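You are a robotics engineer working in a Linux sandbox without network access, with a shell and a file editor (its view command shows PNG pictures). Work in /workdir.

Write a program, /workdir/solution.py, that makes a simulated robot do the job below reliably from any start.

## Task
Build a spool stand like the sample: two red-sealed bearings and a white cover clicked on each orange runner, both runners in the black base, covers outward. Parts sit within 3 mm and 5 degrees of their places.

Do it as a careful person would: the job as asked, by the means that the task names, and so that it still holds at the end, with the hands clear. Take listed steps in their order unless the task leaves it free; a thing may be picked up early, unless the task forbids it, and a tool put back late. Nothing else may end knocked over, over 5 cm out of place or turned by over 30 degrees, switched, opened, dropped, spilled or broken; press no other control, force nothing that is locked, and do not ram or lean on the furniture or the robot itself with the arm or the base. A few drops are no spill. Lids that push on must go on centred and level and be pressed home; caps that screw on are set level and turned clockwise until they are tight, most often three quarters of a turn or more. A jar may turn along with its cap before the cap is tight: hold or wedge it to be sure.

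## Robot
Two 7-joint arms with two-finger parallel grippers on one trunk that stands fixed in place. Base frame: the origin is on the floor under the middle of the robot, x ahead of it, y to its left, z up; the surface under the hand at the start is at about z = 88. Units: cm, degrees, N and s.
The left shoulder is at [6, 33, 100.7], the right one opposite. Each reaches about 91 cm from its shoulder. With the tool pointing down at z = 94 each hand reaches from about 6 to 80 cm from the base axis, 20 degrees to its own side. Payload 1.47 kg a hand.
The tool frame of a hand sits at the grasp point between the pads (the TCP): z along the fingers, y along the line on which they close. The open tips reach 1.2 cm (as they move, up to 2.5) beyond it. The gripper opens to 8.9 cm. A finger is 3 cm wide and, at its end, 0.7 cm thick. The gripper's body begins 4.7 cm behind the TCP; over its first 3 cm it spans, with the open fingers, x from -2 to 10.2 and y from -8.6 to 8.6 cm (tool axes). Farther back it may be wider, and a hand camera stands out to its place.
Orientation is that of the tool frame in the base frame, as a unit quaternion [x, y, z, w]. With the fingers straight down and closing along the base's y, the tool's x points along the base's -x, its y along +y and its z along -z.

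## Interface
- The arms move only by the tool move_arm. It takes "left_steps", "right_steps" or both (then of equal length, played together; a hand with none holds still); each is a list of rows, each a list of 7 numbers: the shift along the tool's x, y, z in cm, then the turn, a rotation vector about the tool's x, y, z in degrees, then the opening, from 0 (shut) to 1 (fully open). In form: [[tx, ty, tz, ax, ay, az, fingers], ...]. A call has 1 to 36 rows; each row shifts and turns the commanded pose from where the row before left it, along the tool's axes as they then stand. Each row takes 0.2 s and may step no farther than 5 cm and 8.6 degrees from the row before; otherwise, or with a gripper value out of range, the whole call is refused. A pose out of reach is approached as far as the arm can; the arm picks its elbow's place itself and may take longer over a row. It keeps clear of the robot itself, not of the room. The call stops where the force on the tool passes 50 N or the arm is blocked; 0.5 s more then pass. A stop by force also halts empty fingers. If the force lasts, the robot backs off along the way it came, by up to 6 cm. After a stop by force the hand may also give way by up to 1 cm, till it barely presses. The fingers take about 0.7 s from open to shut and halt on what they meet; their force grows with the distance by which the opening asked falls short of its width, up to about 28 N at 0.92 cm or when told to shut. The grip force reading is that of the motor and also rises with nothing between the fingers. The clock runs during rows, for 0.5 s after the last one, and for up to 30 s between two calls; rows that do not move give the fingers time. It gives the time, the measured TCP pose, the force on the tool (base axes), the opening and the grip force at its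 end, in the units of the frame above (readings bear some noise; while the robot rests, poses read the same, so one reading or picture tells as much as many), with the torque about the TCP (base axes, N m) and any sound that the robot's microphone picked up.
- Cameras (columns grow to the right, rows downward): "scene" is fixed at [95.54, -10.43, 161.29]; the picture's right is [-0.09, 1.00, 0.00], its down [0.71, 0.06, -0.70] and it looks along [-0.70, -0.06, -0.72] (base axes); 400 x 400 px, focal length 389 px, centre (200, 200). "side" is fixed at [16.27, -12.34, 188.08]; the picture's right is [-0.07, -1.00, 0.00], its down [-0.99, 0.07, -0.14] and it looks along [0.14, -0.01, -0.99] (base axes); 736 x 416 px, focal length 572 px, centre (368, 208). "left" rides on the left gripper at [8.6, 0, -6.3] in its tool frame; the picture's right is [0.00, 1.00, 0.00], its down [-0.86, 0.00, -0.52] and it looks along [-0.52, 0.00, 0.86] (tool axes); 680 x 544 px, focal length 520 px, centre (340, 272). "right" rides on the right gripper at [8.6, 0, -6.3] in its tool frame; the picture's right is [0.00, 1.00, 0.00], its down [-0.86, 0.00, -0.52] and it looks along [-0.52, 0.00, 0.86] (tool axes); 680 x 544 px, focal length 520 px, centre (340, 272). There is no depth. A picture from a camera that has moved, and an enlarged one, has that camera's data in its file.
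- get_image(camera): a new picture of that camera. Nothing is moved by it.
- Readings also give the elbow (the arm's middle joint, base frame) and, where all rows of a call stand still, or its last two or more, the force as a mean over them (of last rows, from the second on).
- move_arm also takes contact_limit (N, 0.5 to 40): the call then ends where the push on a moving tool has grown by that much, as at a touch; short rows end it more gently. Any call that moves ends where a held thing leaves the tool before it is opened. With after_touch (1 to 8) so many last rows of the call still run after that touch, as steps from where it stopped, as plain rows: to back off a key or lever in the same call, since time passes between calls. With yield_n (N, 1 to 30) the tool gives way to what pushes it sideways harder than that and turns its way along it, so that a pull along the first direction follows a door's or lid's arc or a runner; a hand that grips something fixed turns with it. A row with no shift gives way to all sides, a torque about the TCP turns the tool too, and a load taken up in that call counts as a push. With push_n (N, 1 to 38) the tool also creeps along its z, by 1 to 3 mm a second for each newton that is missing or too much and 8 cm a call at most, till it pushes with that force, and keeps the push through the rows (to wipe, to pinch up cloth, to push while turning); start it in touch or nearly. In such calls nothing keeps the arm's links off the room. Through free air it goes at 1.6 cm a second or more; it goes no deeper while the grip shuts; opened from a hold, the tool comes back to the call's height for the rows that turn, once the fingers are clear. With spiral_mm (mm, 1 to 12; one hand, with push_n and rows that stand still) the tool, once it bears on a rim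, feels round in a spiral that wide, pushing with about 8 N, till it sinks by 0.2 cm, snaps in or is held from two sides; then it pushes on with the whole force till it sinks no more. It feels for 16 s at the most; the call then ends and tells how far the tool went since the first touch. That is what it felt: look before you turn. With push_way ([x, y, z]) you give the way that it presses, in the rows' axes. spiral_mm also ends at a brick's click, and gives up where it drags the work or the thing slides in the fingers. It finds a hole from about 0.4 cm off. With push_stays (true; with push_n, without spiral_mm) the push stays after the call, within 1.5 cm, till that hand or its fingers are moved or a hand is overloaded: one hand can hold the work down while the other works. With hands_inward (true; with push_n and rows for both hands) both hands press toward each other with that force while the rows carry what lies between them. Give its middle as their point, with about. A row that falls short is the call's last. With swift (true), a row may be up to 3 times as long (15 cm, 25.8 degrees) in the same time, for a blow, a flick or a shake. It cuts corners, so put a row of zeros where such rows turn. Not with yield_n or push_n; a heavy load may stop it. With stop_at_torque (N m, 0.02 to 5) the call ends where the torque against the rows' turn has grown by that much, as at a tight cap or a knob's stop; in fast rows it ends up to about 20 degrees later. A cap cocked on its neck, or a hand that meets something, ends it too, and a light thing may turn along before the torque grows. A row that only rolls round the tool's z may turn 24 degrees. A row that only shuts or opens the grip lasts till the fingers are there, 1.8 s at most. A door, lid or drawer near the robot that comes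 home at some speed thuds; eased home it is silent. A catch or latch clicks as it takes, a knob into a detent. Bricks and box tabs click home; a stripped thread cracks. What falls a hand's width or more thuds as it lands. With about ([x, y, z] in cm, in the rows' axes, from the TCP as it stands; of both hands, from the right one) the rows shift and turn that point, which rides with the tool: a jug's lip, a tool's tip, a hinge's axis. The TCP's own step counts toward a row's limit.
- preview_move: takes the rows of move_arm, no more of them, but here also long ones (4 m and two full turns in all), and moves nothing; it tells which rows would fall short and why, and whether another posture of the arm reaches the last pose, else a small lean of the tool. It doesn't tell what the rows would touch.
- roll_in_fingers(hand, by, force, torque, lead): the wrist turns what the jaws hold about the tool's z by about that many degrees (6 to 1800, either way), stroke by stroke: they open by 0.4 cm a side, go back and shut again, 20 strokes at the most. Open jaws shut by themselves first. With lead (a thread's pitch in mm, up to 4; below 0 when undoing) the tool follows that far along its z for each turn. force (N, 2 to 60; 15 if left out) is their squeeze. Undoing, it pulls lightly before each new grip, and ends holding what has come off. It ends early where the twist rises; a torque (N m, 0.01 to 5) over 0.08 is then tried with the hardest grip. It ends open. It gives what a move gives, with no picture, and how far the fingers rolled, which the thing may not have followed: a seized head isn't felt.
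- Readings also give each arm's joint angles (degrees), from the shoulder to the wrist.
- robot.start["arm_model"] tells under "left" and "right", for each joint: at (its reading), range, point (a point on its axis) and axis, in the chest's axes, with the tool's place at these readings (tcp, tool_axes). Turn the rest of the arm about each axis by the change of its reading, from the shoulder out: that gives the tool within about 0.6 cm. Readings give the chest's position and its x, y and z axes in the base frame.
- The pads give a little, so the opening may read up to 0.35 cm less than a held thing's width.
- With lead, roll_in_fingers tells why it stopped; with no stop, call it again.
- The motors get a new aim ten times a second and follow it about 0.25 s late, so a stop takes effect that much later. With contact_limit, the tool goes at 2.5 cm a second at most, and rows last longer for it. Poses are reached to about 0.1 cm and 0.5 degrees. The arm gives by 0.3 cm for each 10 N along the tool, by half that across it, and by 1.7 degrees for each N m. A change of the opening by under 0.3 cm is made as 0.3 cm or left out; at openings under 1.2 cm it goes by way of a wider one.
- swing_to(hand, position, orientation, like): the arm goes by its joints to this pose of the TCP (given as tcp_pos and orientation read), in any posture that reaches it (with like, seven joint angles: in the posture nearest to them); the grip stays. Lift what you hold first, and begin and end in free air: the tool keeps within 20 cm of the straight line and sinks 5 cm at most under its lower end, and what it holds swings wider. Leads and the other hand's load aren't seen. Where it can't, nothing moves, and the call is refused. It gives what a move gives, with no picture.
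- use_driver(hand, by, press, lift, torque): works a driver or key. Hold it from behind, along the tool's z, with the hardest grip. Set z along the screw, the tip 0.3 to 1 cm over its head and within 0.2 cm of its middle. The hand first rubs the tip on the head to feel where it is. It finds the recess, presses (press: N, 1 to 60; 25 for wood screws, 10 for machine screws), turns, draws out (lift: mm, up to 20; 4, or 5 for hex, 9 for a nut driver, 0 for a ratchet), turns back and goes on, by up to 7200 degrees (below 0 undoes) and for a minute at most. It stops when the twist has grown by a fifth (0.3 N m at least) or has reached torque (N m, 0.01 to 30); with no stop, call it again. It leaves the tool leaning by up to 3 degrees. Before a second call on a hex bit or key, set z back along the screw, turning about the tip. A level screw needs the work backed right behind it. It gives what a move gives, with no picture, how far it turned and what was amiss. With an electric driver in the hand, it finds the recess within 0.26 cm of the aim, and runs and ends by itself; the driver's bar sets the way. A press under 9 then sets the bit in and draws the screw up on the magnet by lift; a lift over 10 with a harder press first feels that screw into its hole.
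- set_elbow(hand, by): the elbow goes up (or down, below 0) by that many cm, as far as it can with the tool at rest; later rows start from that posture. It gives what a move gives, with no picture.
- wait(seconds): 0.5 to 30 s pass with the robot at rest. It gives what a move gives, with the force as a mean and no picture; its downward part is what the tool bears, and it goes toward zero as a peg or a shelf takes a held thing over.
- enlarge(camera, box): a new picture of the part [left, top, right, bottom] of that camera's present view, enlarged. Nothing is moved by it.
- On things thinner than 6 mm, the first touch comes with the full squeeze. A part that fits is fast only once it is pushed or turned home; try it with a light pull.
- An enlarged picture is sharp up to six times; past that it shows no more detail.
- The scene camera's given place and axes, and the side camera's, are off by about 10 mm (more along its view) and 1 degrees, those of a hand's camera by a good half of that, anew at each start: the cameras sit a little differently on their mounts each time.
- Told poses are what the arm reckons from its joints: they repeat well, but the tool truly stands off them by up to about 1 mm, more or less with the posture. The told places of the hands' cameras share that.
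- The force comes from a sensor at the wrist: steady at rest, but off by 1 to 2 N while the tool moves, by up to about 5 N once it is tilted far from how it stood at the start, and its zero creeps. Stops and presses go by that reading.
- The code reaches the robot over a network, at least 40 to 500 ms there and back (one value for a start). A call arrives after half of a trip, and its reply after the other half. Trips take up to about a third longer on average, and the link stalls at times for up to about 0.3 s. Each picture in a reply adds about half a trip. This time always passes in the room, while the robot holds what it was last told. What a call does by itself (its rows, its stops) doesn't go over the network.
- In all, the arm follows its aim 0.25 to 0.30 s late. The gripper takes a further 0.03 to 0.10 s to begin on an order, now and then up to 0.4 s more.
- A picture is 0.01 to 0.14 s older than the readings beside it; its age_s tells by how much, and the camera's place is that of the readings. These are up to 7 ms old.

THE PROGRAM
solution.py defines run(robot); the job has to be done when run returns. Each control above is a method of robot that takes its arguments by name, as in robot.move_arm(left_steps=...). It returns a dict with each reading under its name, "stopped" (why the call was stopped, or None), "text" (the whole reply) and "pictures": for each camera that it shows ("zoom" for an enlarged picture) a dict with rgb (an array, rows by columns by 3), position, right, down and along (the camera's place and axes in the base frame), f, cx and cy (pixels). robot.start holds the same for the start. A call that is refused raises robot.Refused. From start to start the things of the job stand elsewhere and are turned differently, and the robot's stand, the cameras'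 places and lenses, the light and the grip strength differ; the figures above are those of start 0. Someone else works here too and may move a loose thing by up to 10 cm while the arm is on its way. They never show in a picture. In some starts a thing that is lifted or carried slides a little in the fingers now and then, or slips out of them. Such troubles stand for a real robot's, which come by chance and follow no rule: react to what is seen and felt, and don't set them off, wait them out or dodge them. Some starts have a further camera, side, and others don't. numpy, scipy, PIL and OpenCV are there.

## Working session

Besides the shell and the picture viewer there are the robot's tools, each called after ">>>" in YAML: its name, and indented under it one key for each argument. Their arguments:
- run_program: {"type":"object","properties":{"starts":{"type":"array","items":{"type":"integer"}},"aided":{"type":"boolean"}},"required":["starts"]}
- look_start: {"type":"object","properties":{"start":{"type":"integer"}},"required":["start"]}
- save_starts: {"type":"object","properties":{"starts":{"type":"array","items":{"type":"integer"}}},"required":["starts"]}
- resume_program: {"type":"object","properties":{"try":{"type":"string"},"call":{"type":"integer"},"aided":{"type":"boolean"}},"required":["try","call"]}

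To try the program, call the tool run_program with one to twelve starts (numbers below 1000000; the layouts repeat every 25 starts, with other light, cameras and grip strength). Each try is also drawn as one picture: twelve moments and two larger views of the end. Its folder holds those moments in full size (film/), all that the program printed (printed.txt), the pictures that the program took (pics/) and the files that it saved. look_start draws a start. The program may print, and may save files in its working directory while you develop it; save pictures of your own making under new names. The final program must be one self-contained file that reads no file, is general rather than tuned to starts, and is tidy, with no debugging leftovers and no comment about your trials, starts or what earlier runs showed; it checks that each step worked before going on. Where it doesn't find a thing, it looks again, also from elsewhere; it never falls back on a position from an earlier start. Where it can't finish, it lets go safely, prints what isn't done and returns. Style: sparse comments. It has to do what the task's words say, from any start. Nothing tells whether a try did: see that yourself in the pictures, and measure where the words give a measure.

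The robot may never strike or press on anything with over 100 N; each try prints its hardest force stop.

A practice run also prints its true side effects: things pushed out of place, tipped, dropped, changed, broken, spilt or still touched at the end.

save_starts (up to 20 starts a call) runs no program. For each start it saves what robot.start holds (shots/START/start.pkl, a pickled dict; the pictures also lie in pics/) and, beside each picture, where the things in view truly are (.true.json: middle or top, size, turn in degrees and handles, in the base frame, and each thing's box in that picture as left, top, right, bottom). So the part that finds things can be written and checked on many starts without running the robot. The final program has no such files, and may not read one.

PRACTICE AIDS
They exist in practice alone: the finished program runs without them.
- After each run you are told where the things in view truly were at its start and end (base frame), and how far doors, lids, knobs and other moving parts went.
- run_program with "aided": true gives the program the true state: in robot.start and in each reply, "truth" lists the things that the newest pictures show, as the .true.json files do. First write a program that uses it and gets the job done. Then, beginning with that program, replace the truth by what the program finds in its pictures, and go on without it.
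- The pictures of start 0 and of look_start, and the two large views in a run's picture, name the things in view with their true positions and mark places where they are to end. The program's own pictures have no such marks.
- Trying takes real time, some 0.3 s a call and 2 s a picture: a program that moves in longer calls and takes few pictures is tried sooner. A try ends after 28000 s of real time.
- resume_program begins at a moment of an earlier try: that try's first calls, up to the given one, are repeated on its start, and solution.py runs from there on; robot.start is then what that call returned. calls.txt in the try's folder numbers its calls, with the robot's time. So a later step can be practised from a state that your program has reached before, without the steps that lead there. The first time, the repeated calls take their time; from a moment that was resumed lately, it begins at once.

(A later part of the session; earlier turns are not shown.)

```bash
cd /workdir && cat src/e_job.py
```

```text
# ---------------------------------------------------------------- the job

NEEDED = {'runner': 2, 'cover': 2, 'bearing': 4, 'base': 1}
CAMERA = np.array([8.6, 0.0, -6.3])
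CAMERA_LEAN = 31.0
CRUISE = 16.0
IN_HAND = (0.5, 0.1, 0.3, 1, 6, 1)
LOOSELY_IN_HAND = (0.5, 0.2, 0.4, 6, 8, 3)
UNCALIBRATED = (3, 3, 1, 1, 1, 30)
BLOCKED = 10.0


class Workshop:
    """Looking, travelling, picking up and putting down."""

    def __init__(self, robot):
        self.link = Link(robot)
        self.arms = [Arm(self.link, side) for side in ('left', 'right')]
        self.parts, self.floor, self.reserved = [], Floorplan(), []
        self.surveys = [(arm, robot.start['pictures'][arm.side], arm.fingers) for arm in self.arms]

    def other(self, arm):
        return self.arms[arm is self.arms[0]]

    def nearest_arm(self, part):
        return min(self.arms, key=lambda arm: norm(part.centre - arm.chain.shoulder))

    def all(self, kind):
        return [part for part in self.parts if part.kind == kind]

    def relief(self, *without, extra=()):
        return Relief(self.floor, [p.shape.at(p.pose) for p in self.parts if p not in without] + list(extra))

    # -- travelling

    def parking(self, arm):
        return shift(30, arm.chain.shoulder[1] + 2 * arm.sign, TABLE + 26) @ turn(z=180) @ DOWN

    def parked(self, arm):
        return norm((self.parking(arm) - arm.aim)[:3, 3]) < 2

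    def park(self, arm):
        if not self.parked(arm):
            self.travel(arm, self.parking(arm), alone=False)

    def travel(self, arm, goal, alone=True, settle=0):
        """Up, across and down to the goal, no higher than what stands in the way demands."""
        if alone:
            self.park(self.other(arm))
        first, last = self.route(arm, goal, (6, 8, 10, 13, CRUISE))
        near = norm((goal - arm.aim)[:3, 3]) < 4 and norm(rotvec(inv(arm.aim) @ goal)) < 15
        awkward = not near and arm.chain.prospect(arm.joints, self.legs(arm, first, last, goal))[0] > 0
        if awkward:
            first, last = self.route(arm, goal, (13, CRUISE))
        if norm(first - arm.aim) > 0.2:
            arm.move(first)
        if awkward:
            self.cross_in_stages(arm, last, goal)
        if norm(last - goal) < 0.7:
            return arm.move(goal, settle=settle)
        arm.move(last)
        arm.approach(goal, settle=settle)

    def cross_in_stages(self, arm, last, goal):
        """Changes the arm's posture as often on the way as it takes to keep the elbow in."""
        for _ in range(8):
            way, crossing = self.legs(arm, arm.aim, last, goal), arm.way_to(last, 4)
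            arm.prepare_for(way)
            cost, easy = arm.chain.prospect(arm.joints, way)
            if not cost or len(crossing) <= 2:
                return
            arm.move(crossing[np.clip(easy - 2, 2, len(crossing) - 1)])

    def route(self, arm, goal, heights):
        """The two ends of the lowest free crossing."""
        if self.floor.edge is None:
            return arm.aim, goal
        relief = self.relief(arm.load)
        carried = apply(arm.hold, arm.load.shape.points) if arm.load else np.zeros((0, 3))
        for height in heights:
            first, last = (self.lifted(arm, pose, TABLE + height) for pose in (arm.aim, goal))
            if relief.passable(arm.way_to(last, 2, first), arm.opening, carried):
                break
        return first, last

    def legs(self, arm, first, last, goal):
        """The way to the goal, and on down to the work that usually follows."""
        work = raised(goal, -min(goal[2, 3] - TABLE - 3, 9) * (goal[2, 3] < TABLE + CRUISE))
        return arm.way_to(last, 4, first) + straight_way(last, work, 4)[1:]

    def lifted(self, arm, pose, height):
        """The pose at no less than this height, drawn in where the arm would not reach it."""
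        pose = raised(pose, max(height - pose[2, 3], 0))
        inward = (arm.chain.shoulder - pose[:3, 3])[:2]
        while not arm.reaches(pose, 0.8) and norm((arm.chain.shoulder - pose[:3, 3])[:2]) > 20:
            pose = shift(*(0.5 * inward / norm(inward))) @ pose
        return pose

    def effort(self, arm, tool, opening, relief, approach=4.0):
        """The cost of working at this pose: strain of the arm and nearness to other things."""
        above = tool @ shift(z=-approach)
        if not (arm.reaches(tool) and arm.reaches(above)):
            return np.inf
        crowding = max(relief.crowding(tool, opening), relief.crowding(above, opening))
        return crowding + arm.chain.strain(tool) + arm.wariness(tool)

    # -- looking

    def view(self, arm, box=None, of_load=False):
        if box is None:
            picture = self.link('get_image', camera=arm.side)['pictures'][arm.side]
        else:
            picture = self.link('enlarge', camera=arm.side, box=box)['pictures']['zoom']
        blockers = arm.fingers + self.other(arm).fingers
        if arm.load and not of_load:
            blockers += arm.load.shape.at(arm.pose @ arm.hold).plain()
        view = View(picture, arm.correction, blockers, arm.wood)
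        arm.wood = view.wood
        return view

    def box_around(self, arm, point):
        camera, half = Camera(arm.lens, arm.pose @ arm.mount @ arm.correction, arm.fingers), np.array([125, 100])
        middle = np.clip(camera.project(point), half, camera.size - half)
        return [int(side) for side in (*(middle - half), *(middle + half))]

    def overhead(self, x, y, lean=0):
        """The hand's pose that has its camera high over this place, looking down."""
        return shift(x, y, TABLE + 42) @ turn(y=-lean - CAMERA_LEAN) @ turn(z=180) @ DOWN @ shift(*-CAMERA)

    def survey(self, arm, places):
        for x, y, lean in places:
            self.travel(arm, self.lifted(arm, self.overhead(x, y, lean), 0), settle=2)
            self.surveys.append((arm, self.view(arm).picture, arm.fingers))

    def take_stock(self, calibrated=False):
        """Finds the parts, and the room between them, in the survey pictures."""
        self.floor, sightings = Floorplan(), []
        for arm in self.arms:
            arm.wood = wood_tone(picture for owner, picture, _ in self.surveys if owner is arm)
        for arm, picture, fingers in self.surveys:
            view = View(picture, arm.correction, fingers, arm.wood)
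            fits = detect_loose(view, arm.table, ON_TABLE if calibrated else UNCALIBRATED)
            self.floor.carve(view, [fit.shape.at(fit.pose) for _, fit in fits], arm.table)
            sightings += [(fit.score * np.sqrt(fit.count), Part(kind, self.resting(fit.pose))) for kind, fit in fits]
        self.parts = []
        for _, part in sorted(sightings, key=lambda sighting: -sighting[0]):
            fresh = all(norm(part.centre - known.centre) > (2.1 if 'bearing' in (part.kind, known.kind) else 3.5)
                        for known in self.parts)
            if fresh and (not calibrated or len(self.all(part.kind)) < NEEDED[part.kind]):
                self.parts.append(part)
        return len(self.parts) == sum(NEEDED.values())

    def resting(self, pose):
        return shift(*pose[:2, 3], TABLE) @ turn(z=heading(pose[:3, 0]))

    def explore(self):
        self.take_stock()
        edge, self.floor.edge = self.floor.edge or 35.0, None
        self.park(self.arms[0])
        for arm, y in zip(self.arms[::-1], (-25, 10)):
            self.survey(arm, [(max(edge + 11, 36), y, 0), (min(edge + 26, 70), y, 0)])
        self.take_stock()
        for arm in self.arms:
            self.calibrate(arm)
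        for ahead, lean in ((8, 0), (22, 15), (15, -10)):
            if self.take_stock(calibrated=True):
                return
            for arm, ys in zip(self.arms, ((24, 0), (-12, -34))):
                self.survey(arm, [(max(self.floor.edge + ahead, 36), y, lean) for y in ys])
        if not self.take_stock(calibrated=True):
            raise Trouble('not all parts were found')

    def feel_table(self, arm, near):
        relief = self.relief()
        spots = [near[:2] + step for step in itertools.product(range(-15, 16, 3), repeat=2)]
        tools = [(0.1 * norm(spot - near[:2]) + max(5 - relief.room(spot), 0),
                  shift(*spot, TABLE + tip_reach(1.5)) @ turn(z=heading(spot - arm.chain.shoulder[:2]) + 180) @ DOWN)
                 for spot in spots]
        tool, _ = cheapest((cost, lambda tool=tool: self.effort(arm, tool, 1.5, relief), tool) for cost, tool in tools)
        arm.set_opening(1.5)
        self.travel(arm, raised(tool, 1.2))
        if arm.move(raised(tool, -1.2), pace=0.1, touch=3)['stopped']:
            arm.table = arm.pose[2, 3] - tip_reach(arm.opening) + 0.03 * arm.read('wrist_force')[2]
        arm.back_off(4)
        arm.set_opening(FULL_OPENING)

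    def calibrate(self, arm):
        """Works out how the hand's camera sits on its mount, by circling a part."""
        middle = np.array([self.floor.edge + 12, 12 * arm.sign - 4])
        targets = sorted(self.all('runner') + self.all('cover'), key=lambda part: norm(part.centre[:2] - middle))
        self.feel_table(arm, middle)
        for target in targets[:3]:
            outward, views = heading(target.centre - arm.chain.shoulder), []
            for yaw, height, offset in ((-125, 13, (2, 2)), (-60, 16, (1, -3)), (0, 11.5, (2, 0)),
                                        (60, 13, (4, 2)), (125, 16, (3, -2))):
                tool = shift(*target.centre[:2], TABLE + height) @ turn(z=outward + 180 + yaw) @ DOWN
                self.travel(arm, self.lifted(arm, tool @ shift(*-np.array(offset)), 0), settle=3)
                views.append(self.view(arm))
            if self.solve_camera(arm, views):
                return
        raise Trouble(f'the {arm.side} camera could not be calibrated')

    def solve_camera(self, arm, views):
        correction = np.eye(4)
        for freedom, scatter, unused in ((UNCALIBRATED, 4.0, 'bearing'), ((1, 1, 0.2, 0.2, 0.2, 10), 1.5, None)):
            fits = []
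            for view in views:
                view.pose = view.told @ correction
                fits += [fit for kind, fit in detect_loose(view, arm.table, freedom) if kind != unused]
            groups = [group for group in grouped(fits, scatter) if len(group) > 1]
            if max(map(len, groups), default=0) < 3:
                return False
            correction, miss = camera_correction(groups, arm.table)
        arm.correction = correction
        return miss < 1.8 and max(map(len, groups)) >= 4

    def neighbours(self, part, load):
        return [other for other in self.parts
                if other not in (part, load) and not other.lost and norm(other.centre - part.centre) < 45]

    def look_pose(self, arm, tool, part):
        """A pose, turned like `tool`, from which the part is seen past the fingers and what they hold."""
        relief, shape = self.relief(arm.load), part.shape
        hand = finger_shape(arm.opening)
        if arm.load:
            hand += arm.load.shape.at(arm.hold)
        near = [other.shape.at(other.pose) for other in self.neighbours(part, arm.load)
                if norm(other.centre - part.centre) < 10]
        wide = arm.load is not None and arm.load.kind != 'bearing'
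        aside = (8.5 if part.kind == 'base' else 7.0) if wide else 0
        depth = 13.0 if part.kind == 'base' else 7.5 if part.kind == 'bearing' and not arm.load else 11.0
        ahead = -1.5 if wide else 1.2
        centred = frame(tool[:3, :3], part.centre)

        def rest(pose):
            camera = Camera(arm.lens, pose @ arm.mount, sum(near, hand.at(pose)))
            over_edge = max(self.floor.edge + 5 - pose[0, 3], 0) * (arm.load is not None)
            return (self.effort(arm, pose, arm.opening, relief, 0) + over_edge / 2
                    + 10 * (1 - camera.share_seen(shape, part.pose)))

        options = [(abs(x) / 2 + (z - depth) / 3 + abs(abs(y) - aside) / 2, centred @ shift(-ahead - x, -y, -z))
                   for x in (0, -2, 2, 4) for y in ((-aside, aside) if wide else (0, -3, 3))
                   for z in (depth, depth + 3)]
        pose, _ = cheapest((first, functools.partial(rest, pose), pose) for first, pose in options)
        return self.lifted(arm, options[0][1], 0) if pose is None else pose

    def sight(self, arm, view, part):
        """Updates the part's pose from the picture; False if it is not in it."""
        freedom, others = ANYHOW if part.fallen else ON_TABLE, self.neighbours(part, arm.load)
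        fits = []
        if not part.lost:
            near = [other.shape.at(other.pose).plain() for other in others if norm(other.centre - part.centre) < 10]
            fits = [self.refit(view.behind(near), part, freedom, arm.table)]
        if not (fits and fits[0].convincing(0.5) and shows_right_face(view, part, fits[0].pose)):
            known = [other.shape.at(other.pose) for other in others if set(other.colours) & set(part.colours)]
            fits = [fit for rest in part.rests for fit in detect(view, part, arm.table, freedom, rest, known)
                    if self.may_be(part, fit.pose, others) and shows_right_face(view, part, fit.pose)]
        if fits:
            part.pose, part.lost = max(fits, key=lambda fit: fit.score).pose, False
        return bool(fits)

    def refit(self, view, part, freedom, table):
        """In doubt the part is taken to lie flat on the table, unless another pose fits clearly better."""
        shape = part.shape
        fit = best_fit(view, shape, [part.pose], part.limited(freedom), search=part.search)
        if fit.pose[2, 2] < 0.9 or (fit.score > 0.8 and not part.fallen):
            return fit
        flat = best_fit(view, shape, [shape.laid(fit.pose, table)], part.limited(FLUSH), search=part.search)
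        return flat if flat.merit() > (0.95 if part.fallen else 1) * fit.merit() else fit

    def may_be(self, part, pose, others):
        """Rules out the sample, and other parts of the same kind."""
        centre = apply(pose, SHAPES[part.kind].centre)
        twins = [other.centre for other in others if other.kind == part.kind]
        twins += [apply(other.pose @ SEATS[seat], SHAPES[part.kind].centre)
                  for other in others for seat, item in other.mounted.items() if item.kind == part.kind]
        return self.floor.height(centre) < 3 and all(norm(centre - twin) > 1.5 for twin in twins)

    def inspect(self, arm, tool, part):
        """Measures the part from close by; returns the picture, or None if the part had moved."""
        before = part.pose
        self.travel(arm, self.look_pose(arm, tool, part), settle=2)
        view = self.view(arm)
        if not self.sight(arm, view, part):
            part.lost = True
            self.search(arm, part)
            return None
        if part.fallen and part.kind == 'cover':
            part.pose = with_true_face(view, part.pose)
        if part.fallen and not part.askew:
            part.settle(arm.table)
            if not part.fallen:
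                self.sight(arm, view, part)
        moved = inv(before) @ part.pose
        return view if norm(moved[:3, 3]) < 1.5 and (part.kind == 'bearing' or norm(rotvec(moved)) < 10) else None

    def views_around(self, arm, part):
        x, y = part.centre[:2]
        for dx, dy, lean in ((0, 0, 0), (-6, 10, 0), (6, -10, 0), (-8, 0, 20), (8, 14, 0), (-10, -14, 0)):
            place = np.clip(x + dx, 34, self.floor.edge + 32), np.clip(y + dy, -34, 34)
            self.travel(arm, self.lifted(arm, raised(self.overhead(*place, lean), -6), 0), settle=2)
            yield self.view(arm)

    def search(self, arm, part):
        if not any(self.sight(arm, view, part) for view in self.views_around(arm, part)):
            part.fallen = True
            raise Trouble(f'a {part.kind} cannot be found')

    def measure_hold(self, arm):
        """Measures where the held part sits in the fingers."""
        part = arm.load
        small = part.kind == 'bearing'
        tool = arm.pose
        guess = tool @ arm.hold
        view = self.view(arm, self.box_around(arm, part.centre) if small else None, of_load=True)
        freedom = part.limited(LOOSELY_IN_HAND if part.fallen else IN_HAND)
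        fit = max((best_fit(view, part.shape, [guess], freedom, tool[:3, :3], search)
                   for search in (0.15 if small else 0.4, 0)), key=Fit.merit)
        if fit.score < 0.7:
            guesses = [tool @ shift(x, 0, z) @ arm.hold for x in (-0.8, -0.4, 0, 0.4, 0.8) for z in (0, 0.4)]
            wider = best_fit(view, part.shape, guesses, 2 * freedom, tool[:3, :3], 0.25 if small else 0.8)
            fit = max(fit, wider, key=Fit.merit)
        if fit.score < 0.45:
            raise Trouble(f'the {part.kind} cannot be made out in the fingers')
        arm.hold, part.pose = inv(tool) @ fit.pose, fit.pose

    # -- picking up and putting down

    def pick(self, arm, part, grip):
        arm.set_opening(max(grip.opening, 0 if part.kind == 'bearing' else 6))
        if not self.inspect(arm, part.pose @ grip.tool, part):
            raise Trouble(f'a {part.kind} has moved')
        arm.set_opening(grip.opening)
        tool = part.pose @ grip.tool
        try:
            arm.move(tool @ shift(z=-5))
            arm.approach(tool, settle=1)
            arm.take(part, inv(grip.tool), grip.width)
        except Hindered:
            part.lost = True
            raise
        arm.move(self.lifted(arm, arm.aim, arm.aim[2, 3] + 2.5), pace=1.2)

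    def put_down(self, arm, pose, measured=True):
        part = arm.load
        self.travel(arm, raised(pose, 2.5) @ inv(arm.hold), settle=2)
        if measured:
            self.measure_hold(arm)
            arm.move(raised(pose, 1.2) @ inv(arm.hold))
        arm.move(raised(pose, -0.4) @ inv(arm.hold), pace=0.2, touch=3)
        arm.release()
        part.pose, part.fallen = pose, False
        arm.back_off(4)

    def put_aside(self, arm):
        """Lays what the hand holds on the nearest free spot."""
        part = arm.load
        roll = min((0, 180, 50, -50), key=lambda roll: (turn(x=roll) @ inv(arm.hold))[2, 2])
        part.pose = part.shape.laid(part.pose, arm.table, roll)
        relief = self.relief(part, extra=self.reserved)

        def effort(pose):
            return self.effort(arm, pose @ inv(arm.hold), arm.opening + 1, relief)

        options = [(norm((pose - part.pose)[:3, 3]) / 10 + max(self.floor.edge + 10 - pose[0, 3], 0) / 3, pose)
                   for pose in relief.free_poses(part, 2.5 if roll % 180 else 1.5, range(0, 360, 45))]
        pose, _ = cheapest((cost, lambda pose=pose: effort(pose), pose) for cost, pose in options)
        if pose is None:
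            raise Trouble(f'there is no room for the {part.kind}')
        self.put_down(arm, pose, measured=False)
        part.lost = part.fallen = True

    def retreat(self):
        """Takes the hands up and away from whatever they were at."""
        for arm in self.arms:
            with contextlib.suppress(Trouble):
                arm.check_load()
                if arm.pose[2, 3] < TABLE + 6:
                    arm.move(self.lifted(arm, arm.aim, TABLE + 7), pace=1.5)

    def let_go(self, arm):
        """Sets down what the hand still holds, on a free spot if possible, and parks."""
        with contextlib.suppress(Trouble):
            if arm.load:
                self.put_aside(arm)
        with contextlib.suppress(Trouble):
            if arm.load:
                arm.move(raised(arm.aim, TABLE - arm.aim[2, 3]), pace=0.4, touch=3)
                arm.release()
                arm.back_off(6)
        with contextlib.suppress(Trouble):
            self.park(arm)

    def takes(self, arm, part, leans=(0,)):
        """The grips with which this hand can take the part, each with its cost, best first."""
        relief = self.relief(part)
        costed = [(grip.cost + self.effort(arm, part.pose @ grip.tool, grip.opening, relief), grip)
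                  for grip in grips_for(part, leans)]
        return sorted((take for take in costed if take[0] < BLOCKED), key=lambda take: take[0])

    def any_takes(self, part):
        """Where there seems to be no grip, looks again: the room beside the part may not have been seen yet."""
        arm = self.nearest_arm(part)
        takes = self.leaning_takes(part)
        if not takes and arm.chain.slack(frame(DOWN[:3, :3], part.centre)) > -5:
            for view in itertools.islice(self.views_around(arm, part), 3):
                if self.sight(arm, view, part):
                    self.floor.carve(view, [p.shape.at(p.pose) for p in self.parts if not p.lost], arm.table)
            takes = self.leaning_takes(part)
        return takes

    def leaning_takes(self, part):
        """Like `takes`, for both hands, leaning the hand as far as is needed to reach the part."""
        found = []
        for arm in self.arms:
            for lean in (0, 12, 22, 32, 42):
                takes = self.takes(arm, part, {lean, -lean})
                found += [(cost, arm, grip) for cost, grip in takes[:4]]
                if takes:
                    break
        return found

    def best_move(self, part, takes, near, suits, enough=np.inf):
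        """The best free pose to carry the part to: within reach of the arms in `near`, and as it `suits`."""
        relief = self.relief(part, extra=self.reserved)
        lying = inv(part.pose)

        def estimate(pose):
            centre = apply(pose, SHAPES[part.kind].centre)
            stretch = sum(max(norm((centre - arm.chain.shoulder)[:2]) - 61, 0) for arm in near)
            to_edge = max(self.floor.edge + 9 - centre[0], 0)
            return norm(centre - part.centre) / 25 + abs(heading((pose @ lying)[:3, 0])) / 250 + stretch / 4 + to_edge / 8

        def carry(pose):
            return min(((cost + self.effort(arm, pose @ grip.tool, grip.opening, relief), arm, grip)
                        for cost, arm, grip in takes), key=lambda way: way[0])

        def rest(pose):
            cost = suits(pose, relief)
            return cost if cost == np.inf else cost + carry(pose)[0]

        yaws = range(0, 360, 90 if part.kind == 'bearing' else 30)
        pose, cost = cheapest(((estimate(pose), lambda pose=pose: rest(pose), pose)
                               for pose in relief.free_poses(part, 1.5, yaws)), enough) if takes else (None, np.inf)
        return None if pose is None or carry(pose)[0] > BLOCKED + 2 else (*carry(pose)[1:], pose)

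    def relocate(self, part, near, suits, enough=np.inf):
        move = self.best_move(part, self.any_takes(part), near, suits, enough)
        if move:
            arm, grip, pose = move
            self.pick(arm, part, grip)
            self.put_down(arm, pose)
        return bool(move)

    def drag(self, arm, part, way):
        """Slides a part along the table by pressing on it with the shut fingers."""
        relief = self.relief(part)
        top = np.r_[part.centre[:2], apply(part.pose, part.shape.points)[:, 2].max()]
        outward = heading(top - arm.chain.shoulder)
        tips = [shift(*(top + 0.4 * way / norm(way))) @ turn(z=yaw) @ DOWN for yaw in range(0, 360, 15)]
        tips += [shift(*top) @ turn(z=outward + 180) @ DOWN @ turn(y=lean) @ shift(x=1.5) for lean in range(15, 56, 5)]

        def effort(tool):
            return sum(self.effort(arm, pose, 0.0, relief) for pose in (tool, shift(*way) @ tool))

        tools = [tip @ shift(z=-tip_reach(0)) for tip in tips]
        tool, _ = cheapest(((angle_between(tool[:3, 2], -UP) / 4, functools.partial(effort, tool), tool)
                            for tool in tools), 2 * BLOCKED)
        if tool is None or relief.crowding(tool, 0.0) > BLOCKED:
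            raise Trouble(f'the {part.kind} is out of reach')
        arm.set_opening(0)
        local = inv(part.pose) @ tool
        if not self.inspect(arm, tool, part):
            raise Trouble(f'the {part.kind} has moved')
        tool = part.pose @ local
        self.travel(arm, raised(tool, 1.5))
        arm.move(raised(tool, -1.2), pace=0.15, touch=3)
        arm.move(raised(shift(*way), -0.25) @ arm.aim, pace=0.6)
        arm.move(raised(arm.aim, 4))
        part.pose, part.lost = shift(*way) @ part.pose, True

    def slide_free(self, part):
        """Slides a part that is hemmed in to where it has more room."""
        arm, relief = self.nearest_arm(part), self.relief(part)
        outline = footprint(apply(part.pose, part.shape.points), 0.5)

        def cost(way):
            rooms = relief.room(outline + np.linspace((0, 0), way[:2], 12)[:, None])
            stretch = max(norm((part.centre + way - arm.chain.shoulder)[:2]) - 61, 0)
            return norm(way) / 10 + 30 * np.mean(rooms < 0.2) + max(3 - rooms[-1].min(), 0) + stretch / 4

        ways = level(np.vstack([circle((0, 0), distance, 12) for distance in (3, 6, 10)]), 0)
        self.drag(arm, part, min(ways, key=cost))
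```

```bash
cd /workdir && cat src/f_build.py
```

```text
ENGAGEMENT = {'bearing': PEG_TOP - BEARING_SEAT, 'cover': PEG_TOP - COVER_SEAT, 'runner': TONGUE}
SEATS_FOR = {'bearing': ('axle 1', 'axle 2'), 'cover': ('cover',), 'runner': ('slot 1', 'slot 2'), 'base': ()}
NUDGES = ((0, 0), (0, 0), (0.09, 0), (-0.09, 0), (0, 0.09), (0, -0.09))
SEATED = (0.15, 0.15, 0.15, 1.5, 1.5, 1.5)
EXTRA_CARRY = 3.0
PATIENCE = 30


def seat_tools(seat):
    """Poses of the hand, in the runner's frame, that bring a bearing or the cover to its seat."""
    if seat == 'cover':
        height = COVER_SEAT + FINGER_GAP + tip_reach(WIDTH)
        return [shift(0, WIDTH / 2, height) @ turn(z=flip) @ DOWN for flip in (0, 180)]
    above, side = raised(SEATS[seat], FINGER_GAP + tip_reach(2 * BEARING_RADIUS)), np.sign(SEATS[seat][0, 3])
    return [above @ turn(z=side * slant + flip) @ DOWN for slant in (22, 40) for flip in (0, 180)]


def empty_seats(holder):
    seats = SEATS_FOR['runner'] if holder.kind == 'base' else SEATS_FOR['bearing'] + SEATS_FOR['cover']
    return [seat for seat in seats if seat not in holder.mounted]


def joints_made(part):
    return part.fastened + sum(1 + joints_made(item) for item in part.mounted.values())


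class Builder(Workshop):
    """The steps of the assembly."""

    @property
    def base(self):
        return self.all('base')[0]

    @property
    def taker(self):
        """The hand that sets the runners into the base."""
        return self.nearest_arm(self.base)

    # -- where the work is done

    def seat_effort(self, arm, pose, seat, relief):
        opening = 4.8 if seat == 'cover' else 3.2
        return min(self.effort(arm, pose @ tool, opening, relief) for tool in seat_tools(seat))

    def cover_effort(self, arm, runner, grip):
        return self.effort(arm, runner.pose @ SEATS['cover'] @ grip.tool, grip.opening, self.relief(runner))

    def place_runner(self, runner):
        """Carries a runner to a better spot if that saves trouble later."""
        giver, ends = self.other(self.taker), end_grips(runner)
        stock = {kind: sorted(self.all(kind), key=lambda part: norm(part.centre - runner.centre))
                 for kind in ('bearing', 'cover')}
        hands = {'cover': self.arms}
        for seat in empty_seats(runner):
            item = stock['cover' if seat == 'cover' else 'bearing'].pop(0)
            hands[seat] = [arm for arm in self.arms if self.takes(arm, item)] or self.arms

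        def suits(pose, relief):
            cost = min(EXTRA_CARRY, *(self.effort(giver, pose @ grip.tool, grip.opening, relief) for grip in ends))
            for seat, able in hands.items():
                cost += min(self.seat_effort(arm, pose, seat, relief) + EXTRA_CARRY * (arm not in able)
                            for arm in self.arms)
            return cost

        staying = suits(runner.pose, self.relief(runner))
        if self.reserved and Relief(self.floor, self.reserved).room(apply(runner.pose, runner.shape.points)).min() < 0.5:
            staying += 2 * EXTRA_CARRY
        worth_it = staying > (BLOCKED + EXTRA_CARRY if runner.mounted else EXTRA_CARRY)
        return worth_it and self.relocate(runner, self.arms, suits, staying - 1.0)

    def base_effort(self, pose, relief):
        return max(min(self.effort(self.taker, pose @ SEATS[slot] @ edge_grip(0, flip), 3.4, relief) for flip in (0, 180))
                   for slot in empty_seats(self.base))

    def base_lanes(self):
        """Ways along which the base could be slid into reach, each with the shape that it would sweep."""
        base, shoulder = self.base, self.taker.chain.shoulder
        for swerve in (0, -20, 20, -40, 40):
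            step = apply(turn(z=heading(shoulder - base.centre) + swerve), (1, 0, 0))
            for distance in range(2, 32):
                if norm((base.centre + distance * step - shoulder)[:2]) < 64:
                    points = apply(base.pose, SHAPES['base'].points)
                    yield distance * step, Shape([('black', np.vstack([points, points + distance * step]))])
                    break

    def place_base(self):
        base = self.base
        if self.relocate(base, [self.taker], self.base_effort, BLOCKED):
            return
        if self.base_effort(base.pose, Relief(self.floor, [])) < np.inf:
            return self.slide_free(base)
        relief = self.relief(base)
        way, _ = max(self.base_lanes(), key=lambda lane: min(relief.room(footprint(lane[1].points, 0.5)).min(), 1.5))
        self.drag(self.taker, base, way)

    def bring_near(self, arm, items, runner):
        """Carries one of the items to where this hand can take it for the runner."""
        def suits(pose, relief):
            return min((self.effort(arm, pose @ grip.tool, grip.opening, relief) for grip in grips), default=np.inf)

        items = sorted(items, key=lambda item: norm(item.centre - runner.centre))
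        for item in items:
            grips = grips_for(item)[::4] if item.kind == 'bearing' else [
                grip for grip in grips_for(item)[:6] if self.cover_effort(arm, runner, grip) < BLOCKED]
            if self.relocate(item, [arm], suits):
                return
        self.slide_free(items[0])

    # -- mounting

    def attach(self, holder, seat, item):
        self.parts.remove(item)
        holder.mounted[seat], item.lost = item, False

    def detach(self, holder, seat):
        item = holder.mounted.pop(seat)
        item.pose = holder.pose @ SEATS[seat]
        item.lost = item.fallen = True
        self.parts.append(item)

    def sits(self, view, holder, seat, item):
        """Whether the picture shows the item on this seat; None where the seat is out of sight."""
        around = Part(holder.kind)
        around.mounted = {name: other for name, other in holder.mounted.items() if name != seat}
        view, place, shape = view.behind([around.shape.at(holder.pose)]), holder.pose @ SEATS[seat], item.shape
        for search in (0.1, 0.25):
            fit = Fit(view, shape, place, item.limited(SEATED), search=search)
            off = inv(place) @ fit.pose
            if fit.score > 0.45 and norm(apply(off, shape.centre) - shape.centre) < 0.3 and norm(rotvec(off)) < 5:
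                return True
        return False if view.share_seen(shape, place) > 0.6 else None

    def confirm(self, arm, holder, seat):
        item = holder.mounted[seat]
        for _ in range(2):
            view = self.inspect(arm, arm.aim, holder)
            if view and self.sits(view, holder, seat, item):
                return
        self.detach(holder, seat)
        raise Trouble(f'a {item.kind} does not sit where it should')

    def aim_at(self, arm, holder, tool):
        """Measures the holder for the hand's pose `tool` in its frame, following it if it has moved."""
        for _ in range(3):
            view = self.inspect(arm, holder.pose @ tool, holder)
            if view:
                break
            if self.effort(arm, holder.pose @ tool, arm.opening + 0.8, self.relief(holder, arm.load)) > BLOCKED:
                raise Trouble(f'the {holder.kind} has moved out of reach')
        else:
            raise Trouble(f'the {holder.kind} cannot be made out')
        for seat, item in list(holder.mounted.items()):
            if item.kind == 'bearing' and self.sits(view, holder, seat, item) is False:
                self.detach(holder, seat)
                raise Trouble('a bearing has left its axle')

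    def mount(self, arm, holder, seat, spin=0):
        """Lowers the held part onto its seat, and lets go once it is down."""
        part, place = arm.load, SEATS[seat] @ turn(z=spin)
        engagement = ENGAGEMENT[part.kind]

        def tool(above, nudge=(0, 0)):
            return raised(holder.pose @ shift(*nudge) @ place, above) @ inv(arm.hold)

        self.link.snapped = False
        for nudge in NUDGES:
            self.aim_at(arm, holder, place @ inv(arm.hold))
            self.measure_hold(arm)
            try:
                self.travel(arm, tool(engagement + 0.9), settle=2)
            except Hindered:
                arm.move(self.lifted(arm, arm.aim, arm.aim[2, 3] + 3))
                continue
            self.measure_hold(arm)
            arm.move_exactly(tool(engagement + 0.2, nudge))
            arm.move(tool(-0.5, nudge), pace=0.15, touch=8)
            gap = (arm.pose - tool(0))[2, 3]
            print('  gap', round(gap, 3))
            if self.link.snapped or -0.3 < gap < engagement - 0.27:
                break
            arm.move(raised(arm.aim, 2.5))
        else:
            arm.fail(tool(0), f'cannot get the {part.kind} onto its seat')
        if part.kind == 'runner' or gap > 0.2:
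            arm.move(raised(arm.aim, -1.2), pace=0.15, touch=14)
        arm.release(0.7)
        self.attach(holder, seat, part)
        arm.move(self.lifted(arm, arm.aim, arm.aim[2, 3] + 4.5))
        self.confirm(arm, holder, seat)

    def fit_out(self, runner, seat):
        """Puts a bearing or a cover on the runner, or brings one a step nearer to that."""
        relief = self.relief(runner)
        efforts = {arm: self.seat_effort(arm, runner.pose, seat, relief) for arm in self.arms}
        able = [arm for arm in self.arms if efforts[arm] < BLOCKED]
        if not able:
            return self.slide_free(runner)
        items = self.all('cover' if seat == 'cover' else 'bearing')
        options = []
        for arm, item in itertools.product(able, items):
            way = 0.5 * self.parked(arm) + norm(item.centre - runner.centre) / 30
            for cost, grip in self.takes(arm, item):
                seating = self.cover_effort(arm, runner, grip) if seat == 'cover' else efforts[arm]
                if seating < BLOCKED:
                    options.append((cost + way + seating, arm, item, grip))
        if not options:
            return self.bring_near(min(able, key=efforts.get), items, runner)
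        _, arm, item, grip = min(options, key=lambda option: option[0])
        self.pick(arm, item, grip)
        spin, relief = 0, self.relief(runner, item)
        if item.kind == 'bearing':
            tool = min(seat_tools(seat), key=lambda tool: self.effort(arm, runner.pose @ tool, 3.2, relief))
            spin = heading(tool[:3, 0]) - heading(inv(arm.hold)[:3, 0])
        self.mount(arm, runner, seat, spin)

    def click_cover(self, runner):
        """Presses on the cover's rib with the shut fingers until it snaps."""
        relief = self.relief(runner)
        tools = [shift(0, 2.15, THICKNESS + tip_reach(0)) @ turn(z=yaw) @ DOWN for yaw in (0, 180, 90, -90)]
        arm, tool = min(itertools.product(self.arms, tools), key=lambda way: (
            self.effort(way[0], runner.pose @ way[1], 0.0, relief) + norm(runner.pose @ way[1] - way[0].aim) / 20))
        for pace in (0.15, 0.15, 0.3):
            if self.link.snapped:
                break
            self.aim_at(arm, runner, tool)
            arm.set_opening(0)
            self.travel(arm, raised(runner.pose @ tool, 1.0))
            if arm.move(raised(arm.aim, -1.6), pace=0.15, touch=4)['stopped']:
                arm.press(pace)
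            arm.move(raised(runner.pose @ tool, 3))
        if not self.link.snapped:
            self.detach(runner, 'cover')
            self.parts[-1].lost = False
            raise Trouble('a cover does not snap on')
        runner.fastened = True
        self.inspect(arm, arm.aim, runner)

    # -- from hand to hand

    def best_meeting(self, part, arm, grip, edge):
        """A pose of the part in the air, and its cost, for this arm's grip and the other one's grip on the edge.

        The part is rolled so that each hand leans to its own side.
        """
        relief = self.relief(part)
        edge_up = np.array([0, -arm.sign, 1]) / np.sqrt(2)
        face_up = -np.sign(grip.tool[2, 2]) * np.array([0, arm.sign, 1]) / np.sqrt(2)
        rolled = frame(np.column_stack([np.cross(edge_up, face_up), edge_up, face_up]))

        def rest(pose):
            return (self.effort(arm, pose @ grip.tool, grip.opening, relief)
                    + self.effort(self.other(arm), pose @ edge, 4.5, relief))

        options = []
        for x, y in itertools.product(np.arange(max(self.floor.edge + 10, 42), 64, 4), range(-16, 13, 4)):
            for swing in (0, -25, 25, -45, 45):
                cost = abs(swing) / 60 + abs(y + 2) / 20 + abs(x - 52) / 25 + max(7 - relief.room((x, y)), 0) / 5
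                pose = shift(x, y, TABLE + 7.5) @ turn(z=swing) @ rolled
                options.append((cost, functools.partial(rest, pose), pose))
        return cheapest(options, BLOCKED, 120)

    def hand_over(self, giver, taker, meeting, grip, width):
        part = giver.load
        self.measure_hold(giver)
        self.travel(giver, meeting @ inv(giver.hold), settle=2)
        self.measure_hold(giver)
        taker.set_opening(width + 2.0)
        self.travel(taker, part.pose @ grip @ shift(z=-8), alone=False, settle=2)
        try:
            giver.check_load()
            self.measure_hold(giver)
            fit = best_fit(self.view(taker), part.shape, [part.pose], (0.3, 0.3, 0.3, 0.5, 0.5, 0.5), search=0.5)
            tool = (fit.pose if fit.score > 0.5 else part.pose) @ grip
            taker.move(tool @ shift(z=-4.5))
            taker.approach(tool, settle=1)
            taker.take(part, inv(grip), width)
        except Trouble:
            taker.back_off(8)
            raise
        giver.release(1.6)
        giver.back_off(8)
        self.park(giver)
        taker.check_load()

    def free_ends(self, part, arm):
        """Carries the part to where this hand can take it by either end."""
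        ends = end_grips(part)

        def suits(pose, relief):
            efforts = [self.effort(arm, pose @ grip.tool, grip.opening, relief) for grip in ends]
            return max(min(efforts[0::2]), min(efforts[1::2]), min(efforts[:2]), min(efforts[2:]))

        if not self.relocate(part, [arm], suits):
            self.slide_free(part)

    def stand_up(self, runner):
        """Passes a finished runner to the hand that sets it upright into the base."""
        base, taker = self.base, self.taker
        giver = self.other(taker)
        if self.base_effort(base.pose, self.relief(base)) > 2 * EXTRA_CARRY:
            return self.place_base()
        options = []
        for grip, slot, flip in itertools.product(end_grips(runner), empty_seats(base), (0, 180)):
            edge = edge_grip(-0.7 * np.sign(grip.tool[0, 3]), flip)
            cost = (self.effort(giver, runner.pose @ grip.tool, grip.opening, self.relief(runner))
                    + self.effort(taker, base.pose @ SEATS[slot] @ edge, 3.4, self.relief(runner, base)))
            meeting, more = self.best_meeting(runner, giver, grip, edge) if cost < BLOCKED else (None, 0)
            if meeting is not None:
                options.append((cost + more, grip, slot, edge, meeting))
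        if not options:
            return self.free_ends(runner, giver)
        _, grip, slot, edge, meeting = min(options, key=lambda option: option[0])
        self.pick(giver, runner, grip)
        self.hand_over(giver, taker, meeting, edge, THICKNESS)
        self.mount(taker, base, slot)

    def turn_over(self, part):
        """Passes a part that lies face down to the other hand, which lays it down on its other face."""
        options = []
        for arm, grip, flip in itertools.product(self.arms, end_grips(part), (0, 180)):
            edge = edge_grip(-0.7 * np.sign(grip.tool[0, 3]), flip, PLATE)
            cost = self.effort(arm, part.pose @ grip.tool, grip.opening, self.relief(part))
            meeting, more = self.best_meeting(part, arm, grip, edge) if cost < BLOCKED else (None, 0)
            if meeting is not None:
                options.append((cost + more, arm, grip, edge, meeting))
        if not options:
            return self.free_ends(part, self.nearest_arm(part))
        _, arm, grip, edge, meeting = min(options, key=lambda option: option[0])
        self.pick(arm, part, grip)
        self.hand_over(arm, self.other(arm), meeting, edge, PLATE)
        self.put_aside(self.other(arm))

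    # -- setbacks

    def find(self, part):
        """Looks for a part that is not where it was: on the seats near by, then on the table."""
        arm = self.nearest_arm(part)
        arm.set_opening(FULL_OPENING)
        tool = turn(z=heading(part.centre - arm.chain.shoulder) + 180) @ DOWN
        for holder in self.all('base' if part.kind == 'runner' else 'runner') if part.fallen else []:
            seats = [seat for seat in SEATS_FOR[part.kind] if seat in empty_seats(holder)
                     and norm((apply(holder.pose @ SEATS[seat], SHAPES[part.kind].centre) - part.centre)[:2]) < 3]
            if seats and not holder.lost:
                self.travel(arm, self.look_pose(arm, tool, holder), settle=2)
                view = self.view(arm)
                for seat in seats:
                    if self.sits(view, holder, seat, part):
                        return self.attach(holder, seat, part)
        try:
            self.search(arm, part)
        except Trouble:
            if part.mounted and not part.fastened:
                self.detach(part, list(part.mounted)[-1])
            raise
        if part.fallen:
            self.inspect(arm, tool, part)

    def straighten(self, part):
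        takes = self.any_takes(part)
        if not takes:
            return self.slide_free(part)
        _, arm, grip = min(takes, key=lambda take: take[0])
        self.pick(arm, part, grip)
        self.put_aside(arm)

    # -- the whole

    def next_step(self):
        for arm in self.arms:
            if arm.load:
                return self.put_aside(arm)
        for part in reversed(self.parts):
            if part.askew and not part.lost and part.kind != 'bearing':
                return self.straighten(part)
        for part in reversed(self.parts):
            if part.lost:
                return self.find(part)
        for part in self.parts:
            if part.pose[2, 2] < 0 and not part.fastened:
                return self.turn_over(part)
        runners = sorted(self.all('runner'), key=lambda runner: (-len(runner.mounted), runner.centre[0]))
        for runner in runners:
            if not runner.fastened:
                if not self.place_runner(runner):
                    seats = empty_seats(runner)
                    self.fit_out(runner, seats[0]) if seats else self.click_cover(runner)
                return
        self.reserved = []
        self.stand_up(runners[0])

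    def build(self):
        self.explore()
        if self.base_effort(self.base.pose, self.relief(self.base)) == np.inf:
            self.reserved = [swept for _, swept in self.base_lanes()][:1]
        most = idle = 0
        while self.all('runner'):
            try:
                self.next_step()
            except Trouble as trouble:
                print(f'Setback: {trouble}.')
                idle += 2
                self.retreat()
            made = sum(map(joints_made, self.parts))
            most, idle = max(most, made), 0 if made > most else idle + 1
            if idle > PATIENCE:
                raise Trouble('the work no longer gets on')

    def left_undone(self):
        if len(self.parts) + sum(map(joints_made, self.parts)) < sum(NEEDED.values()):
            return 'nothing has been assembled'
        loose = [f'{len(self.all(kind))} {kind}(s) not mounted' for kind in ENGAGEMENT if self.all(kind)]
        return ', '.join(loose + ['a cover not clicked on' for runner in self.all('runner')
                                  if 'cover' in runner.mounted and not runner.fastened])


def run(robot):
    builder = Builder(robot)
    try:
        builder.build()
    except Trouble as trouble:
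        print(f'Not finished, as {trouble}: {builder.left_undone()}.')
    for arm in sorted(builder.arms, key=lambda arm: arm.load is not None):
        builder.let_go(arm)
```

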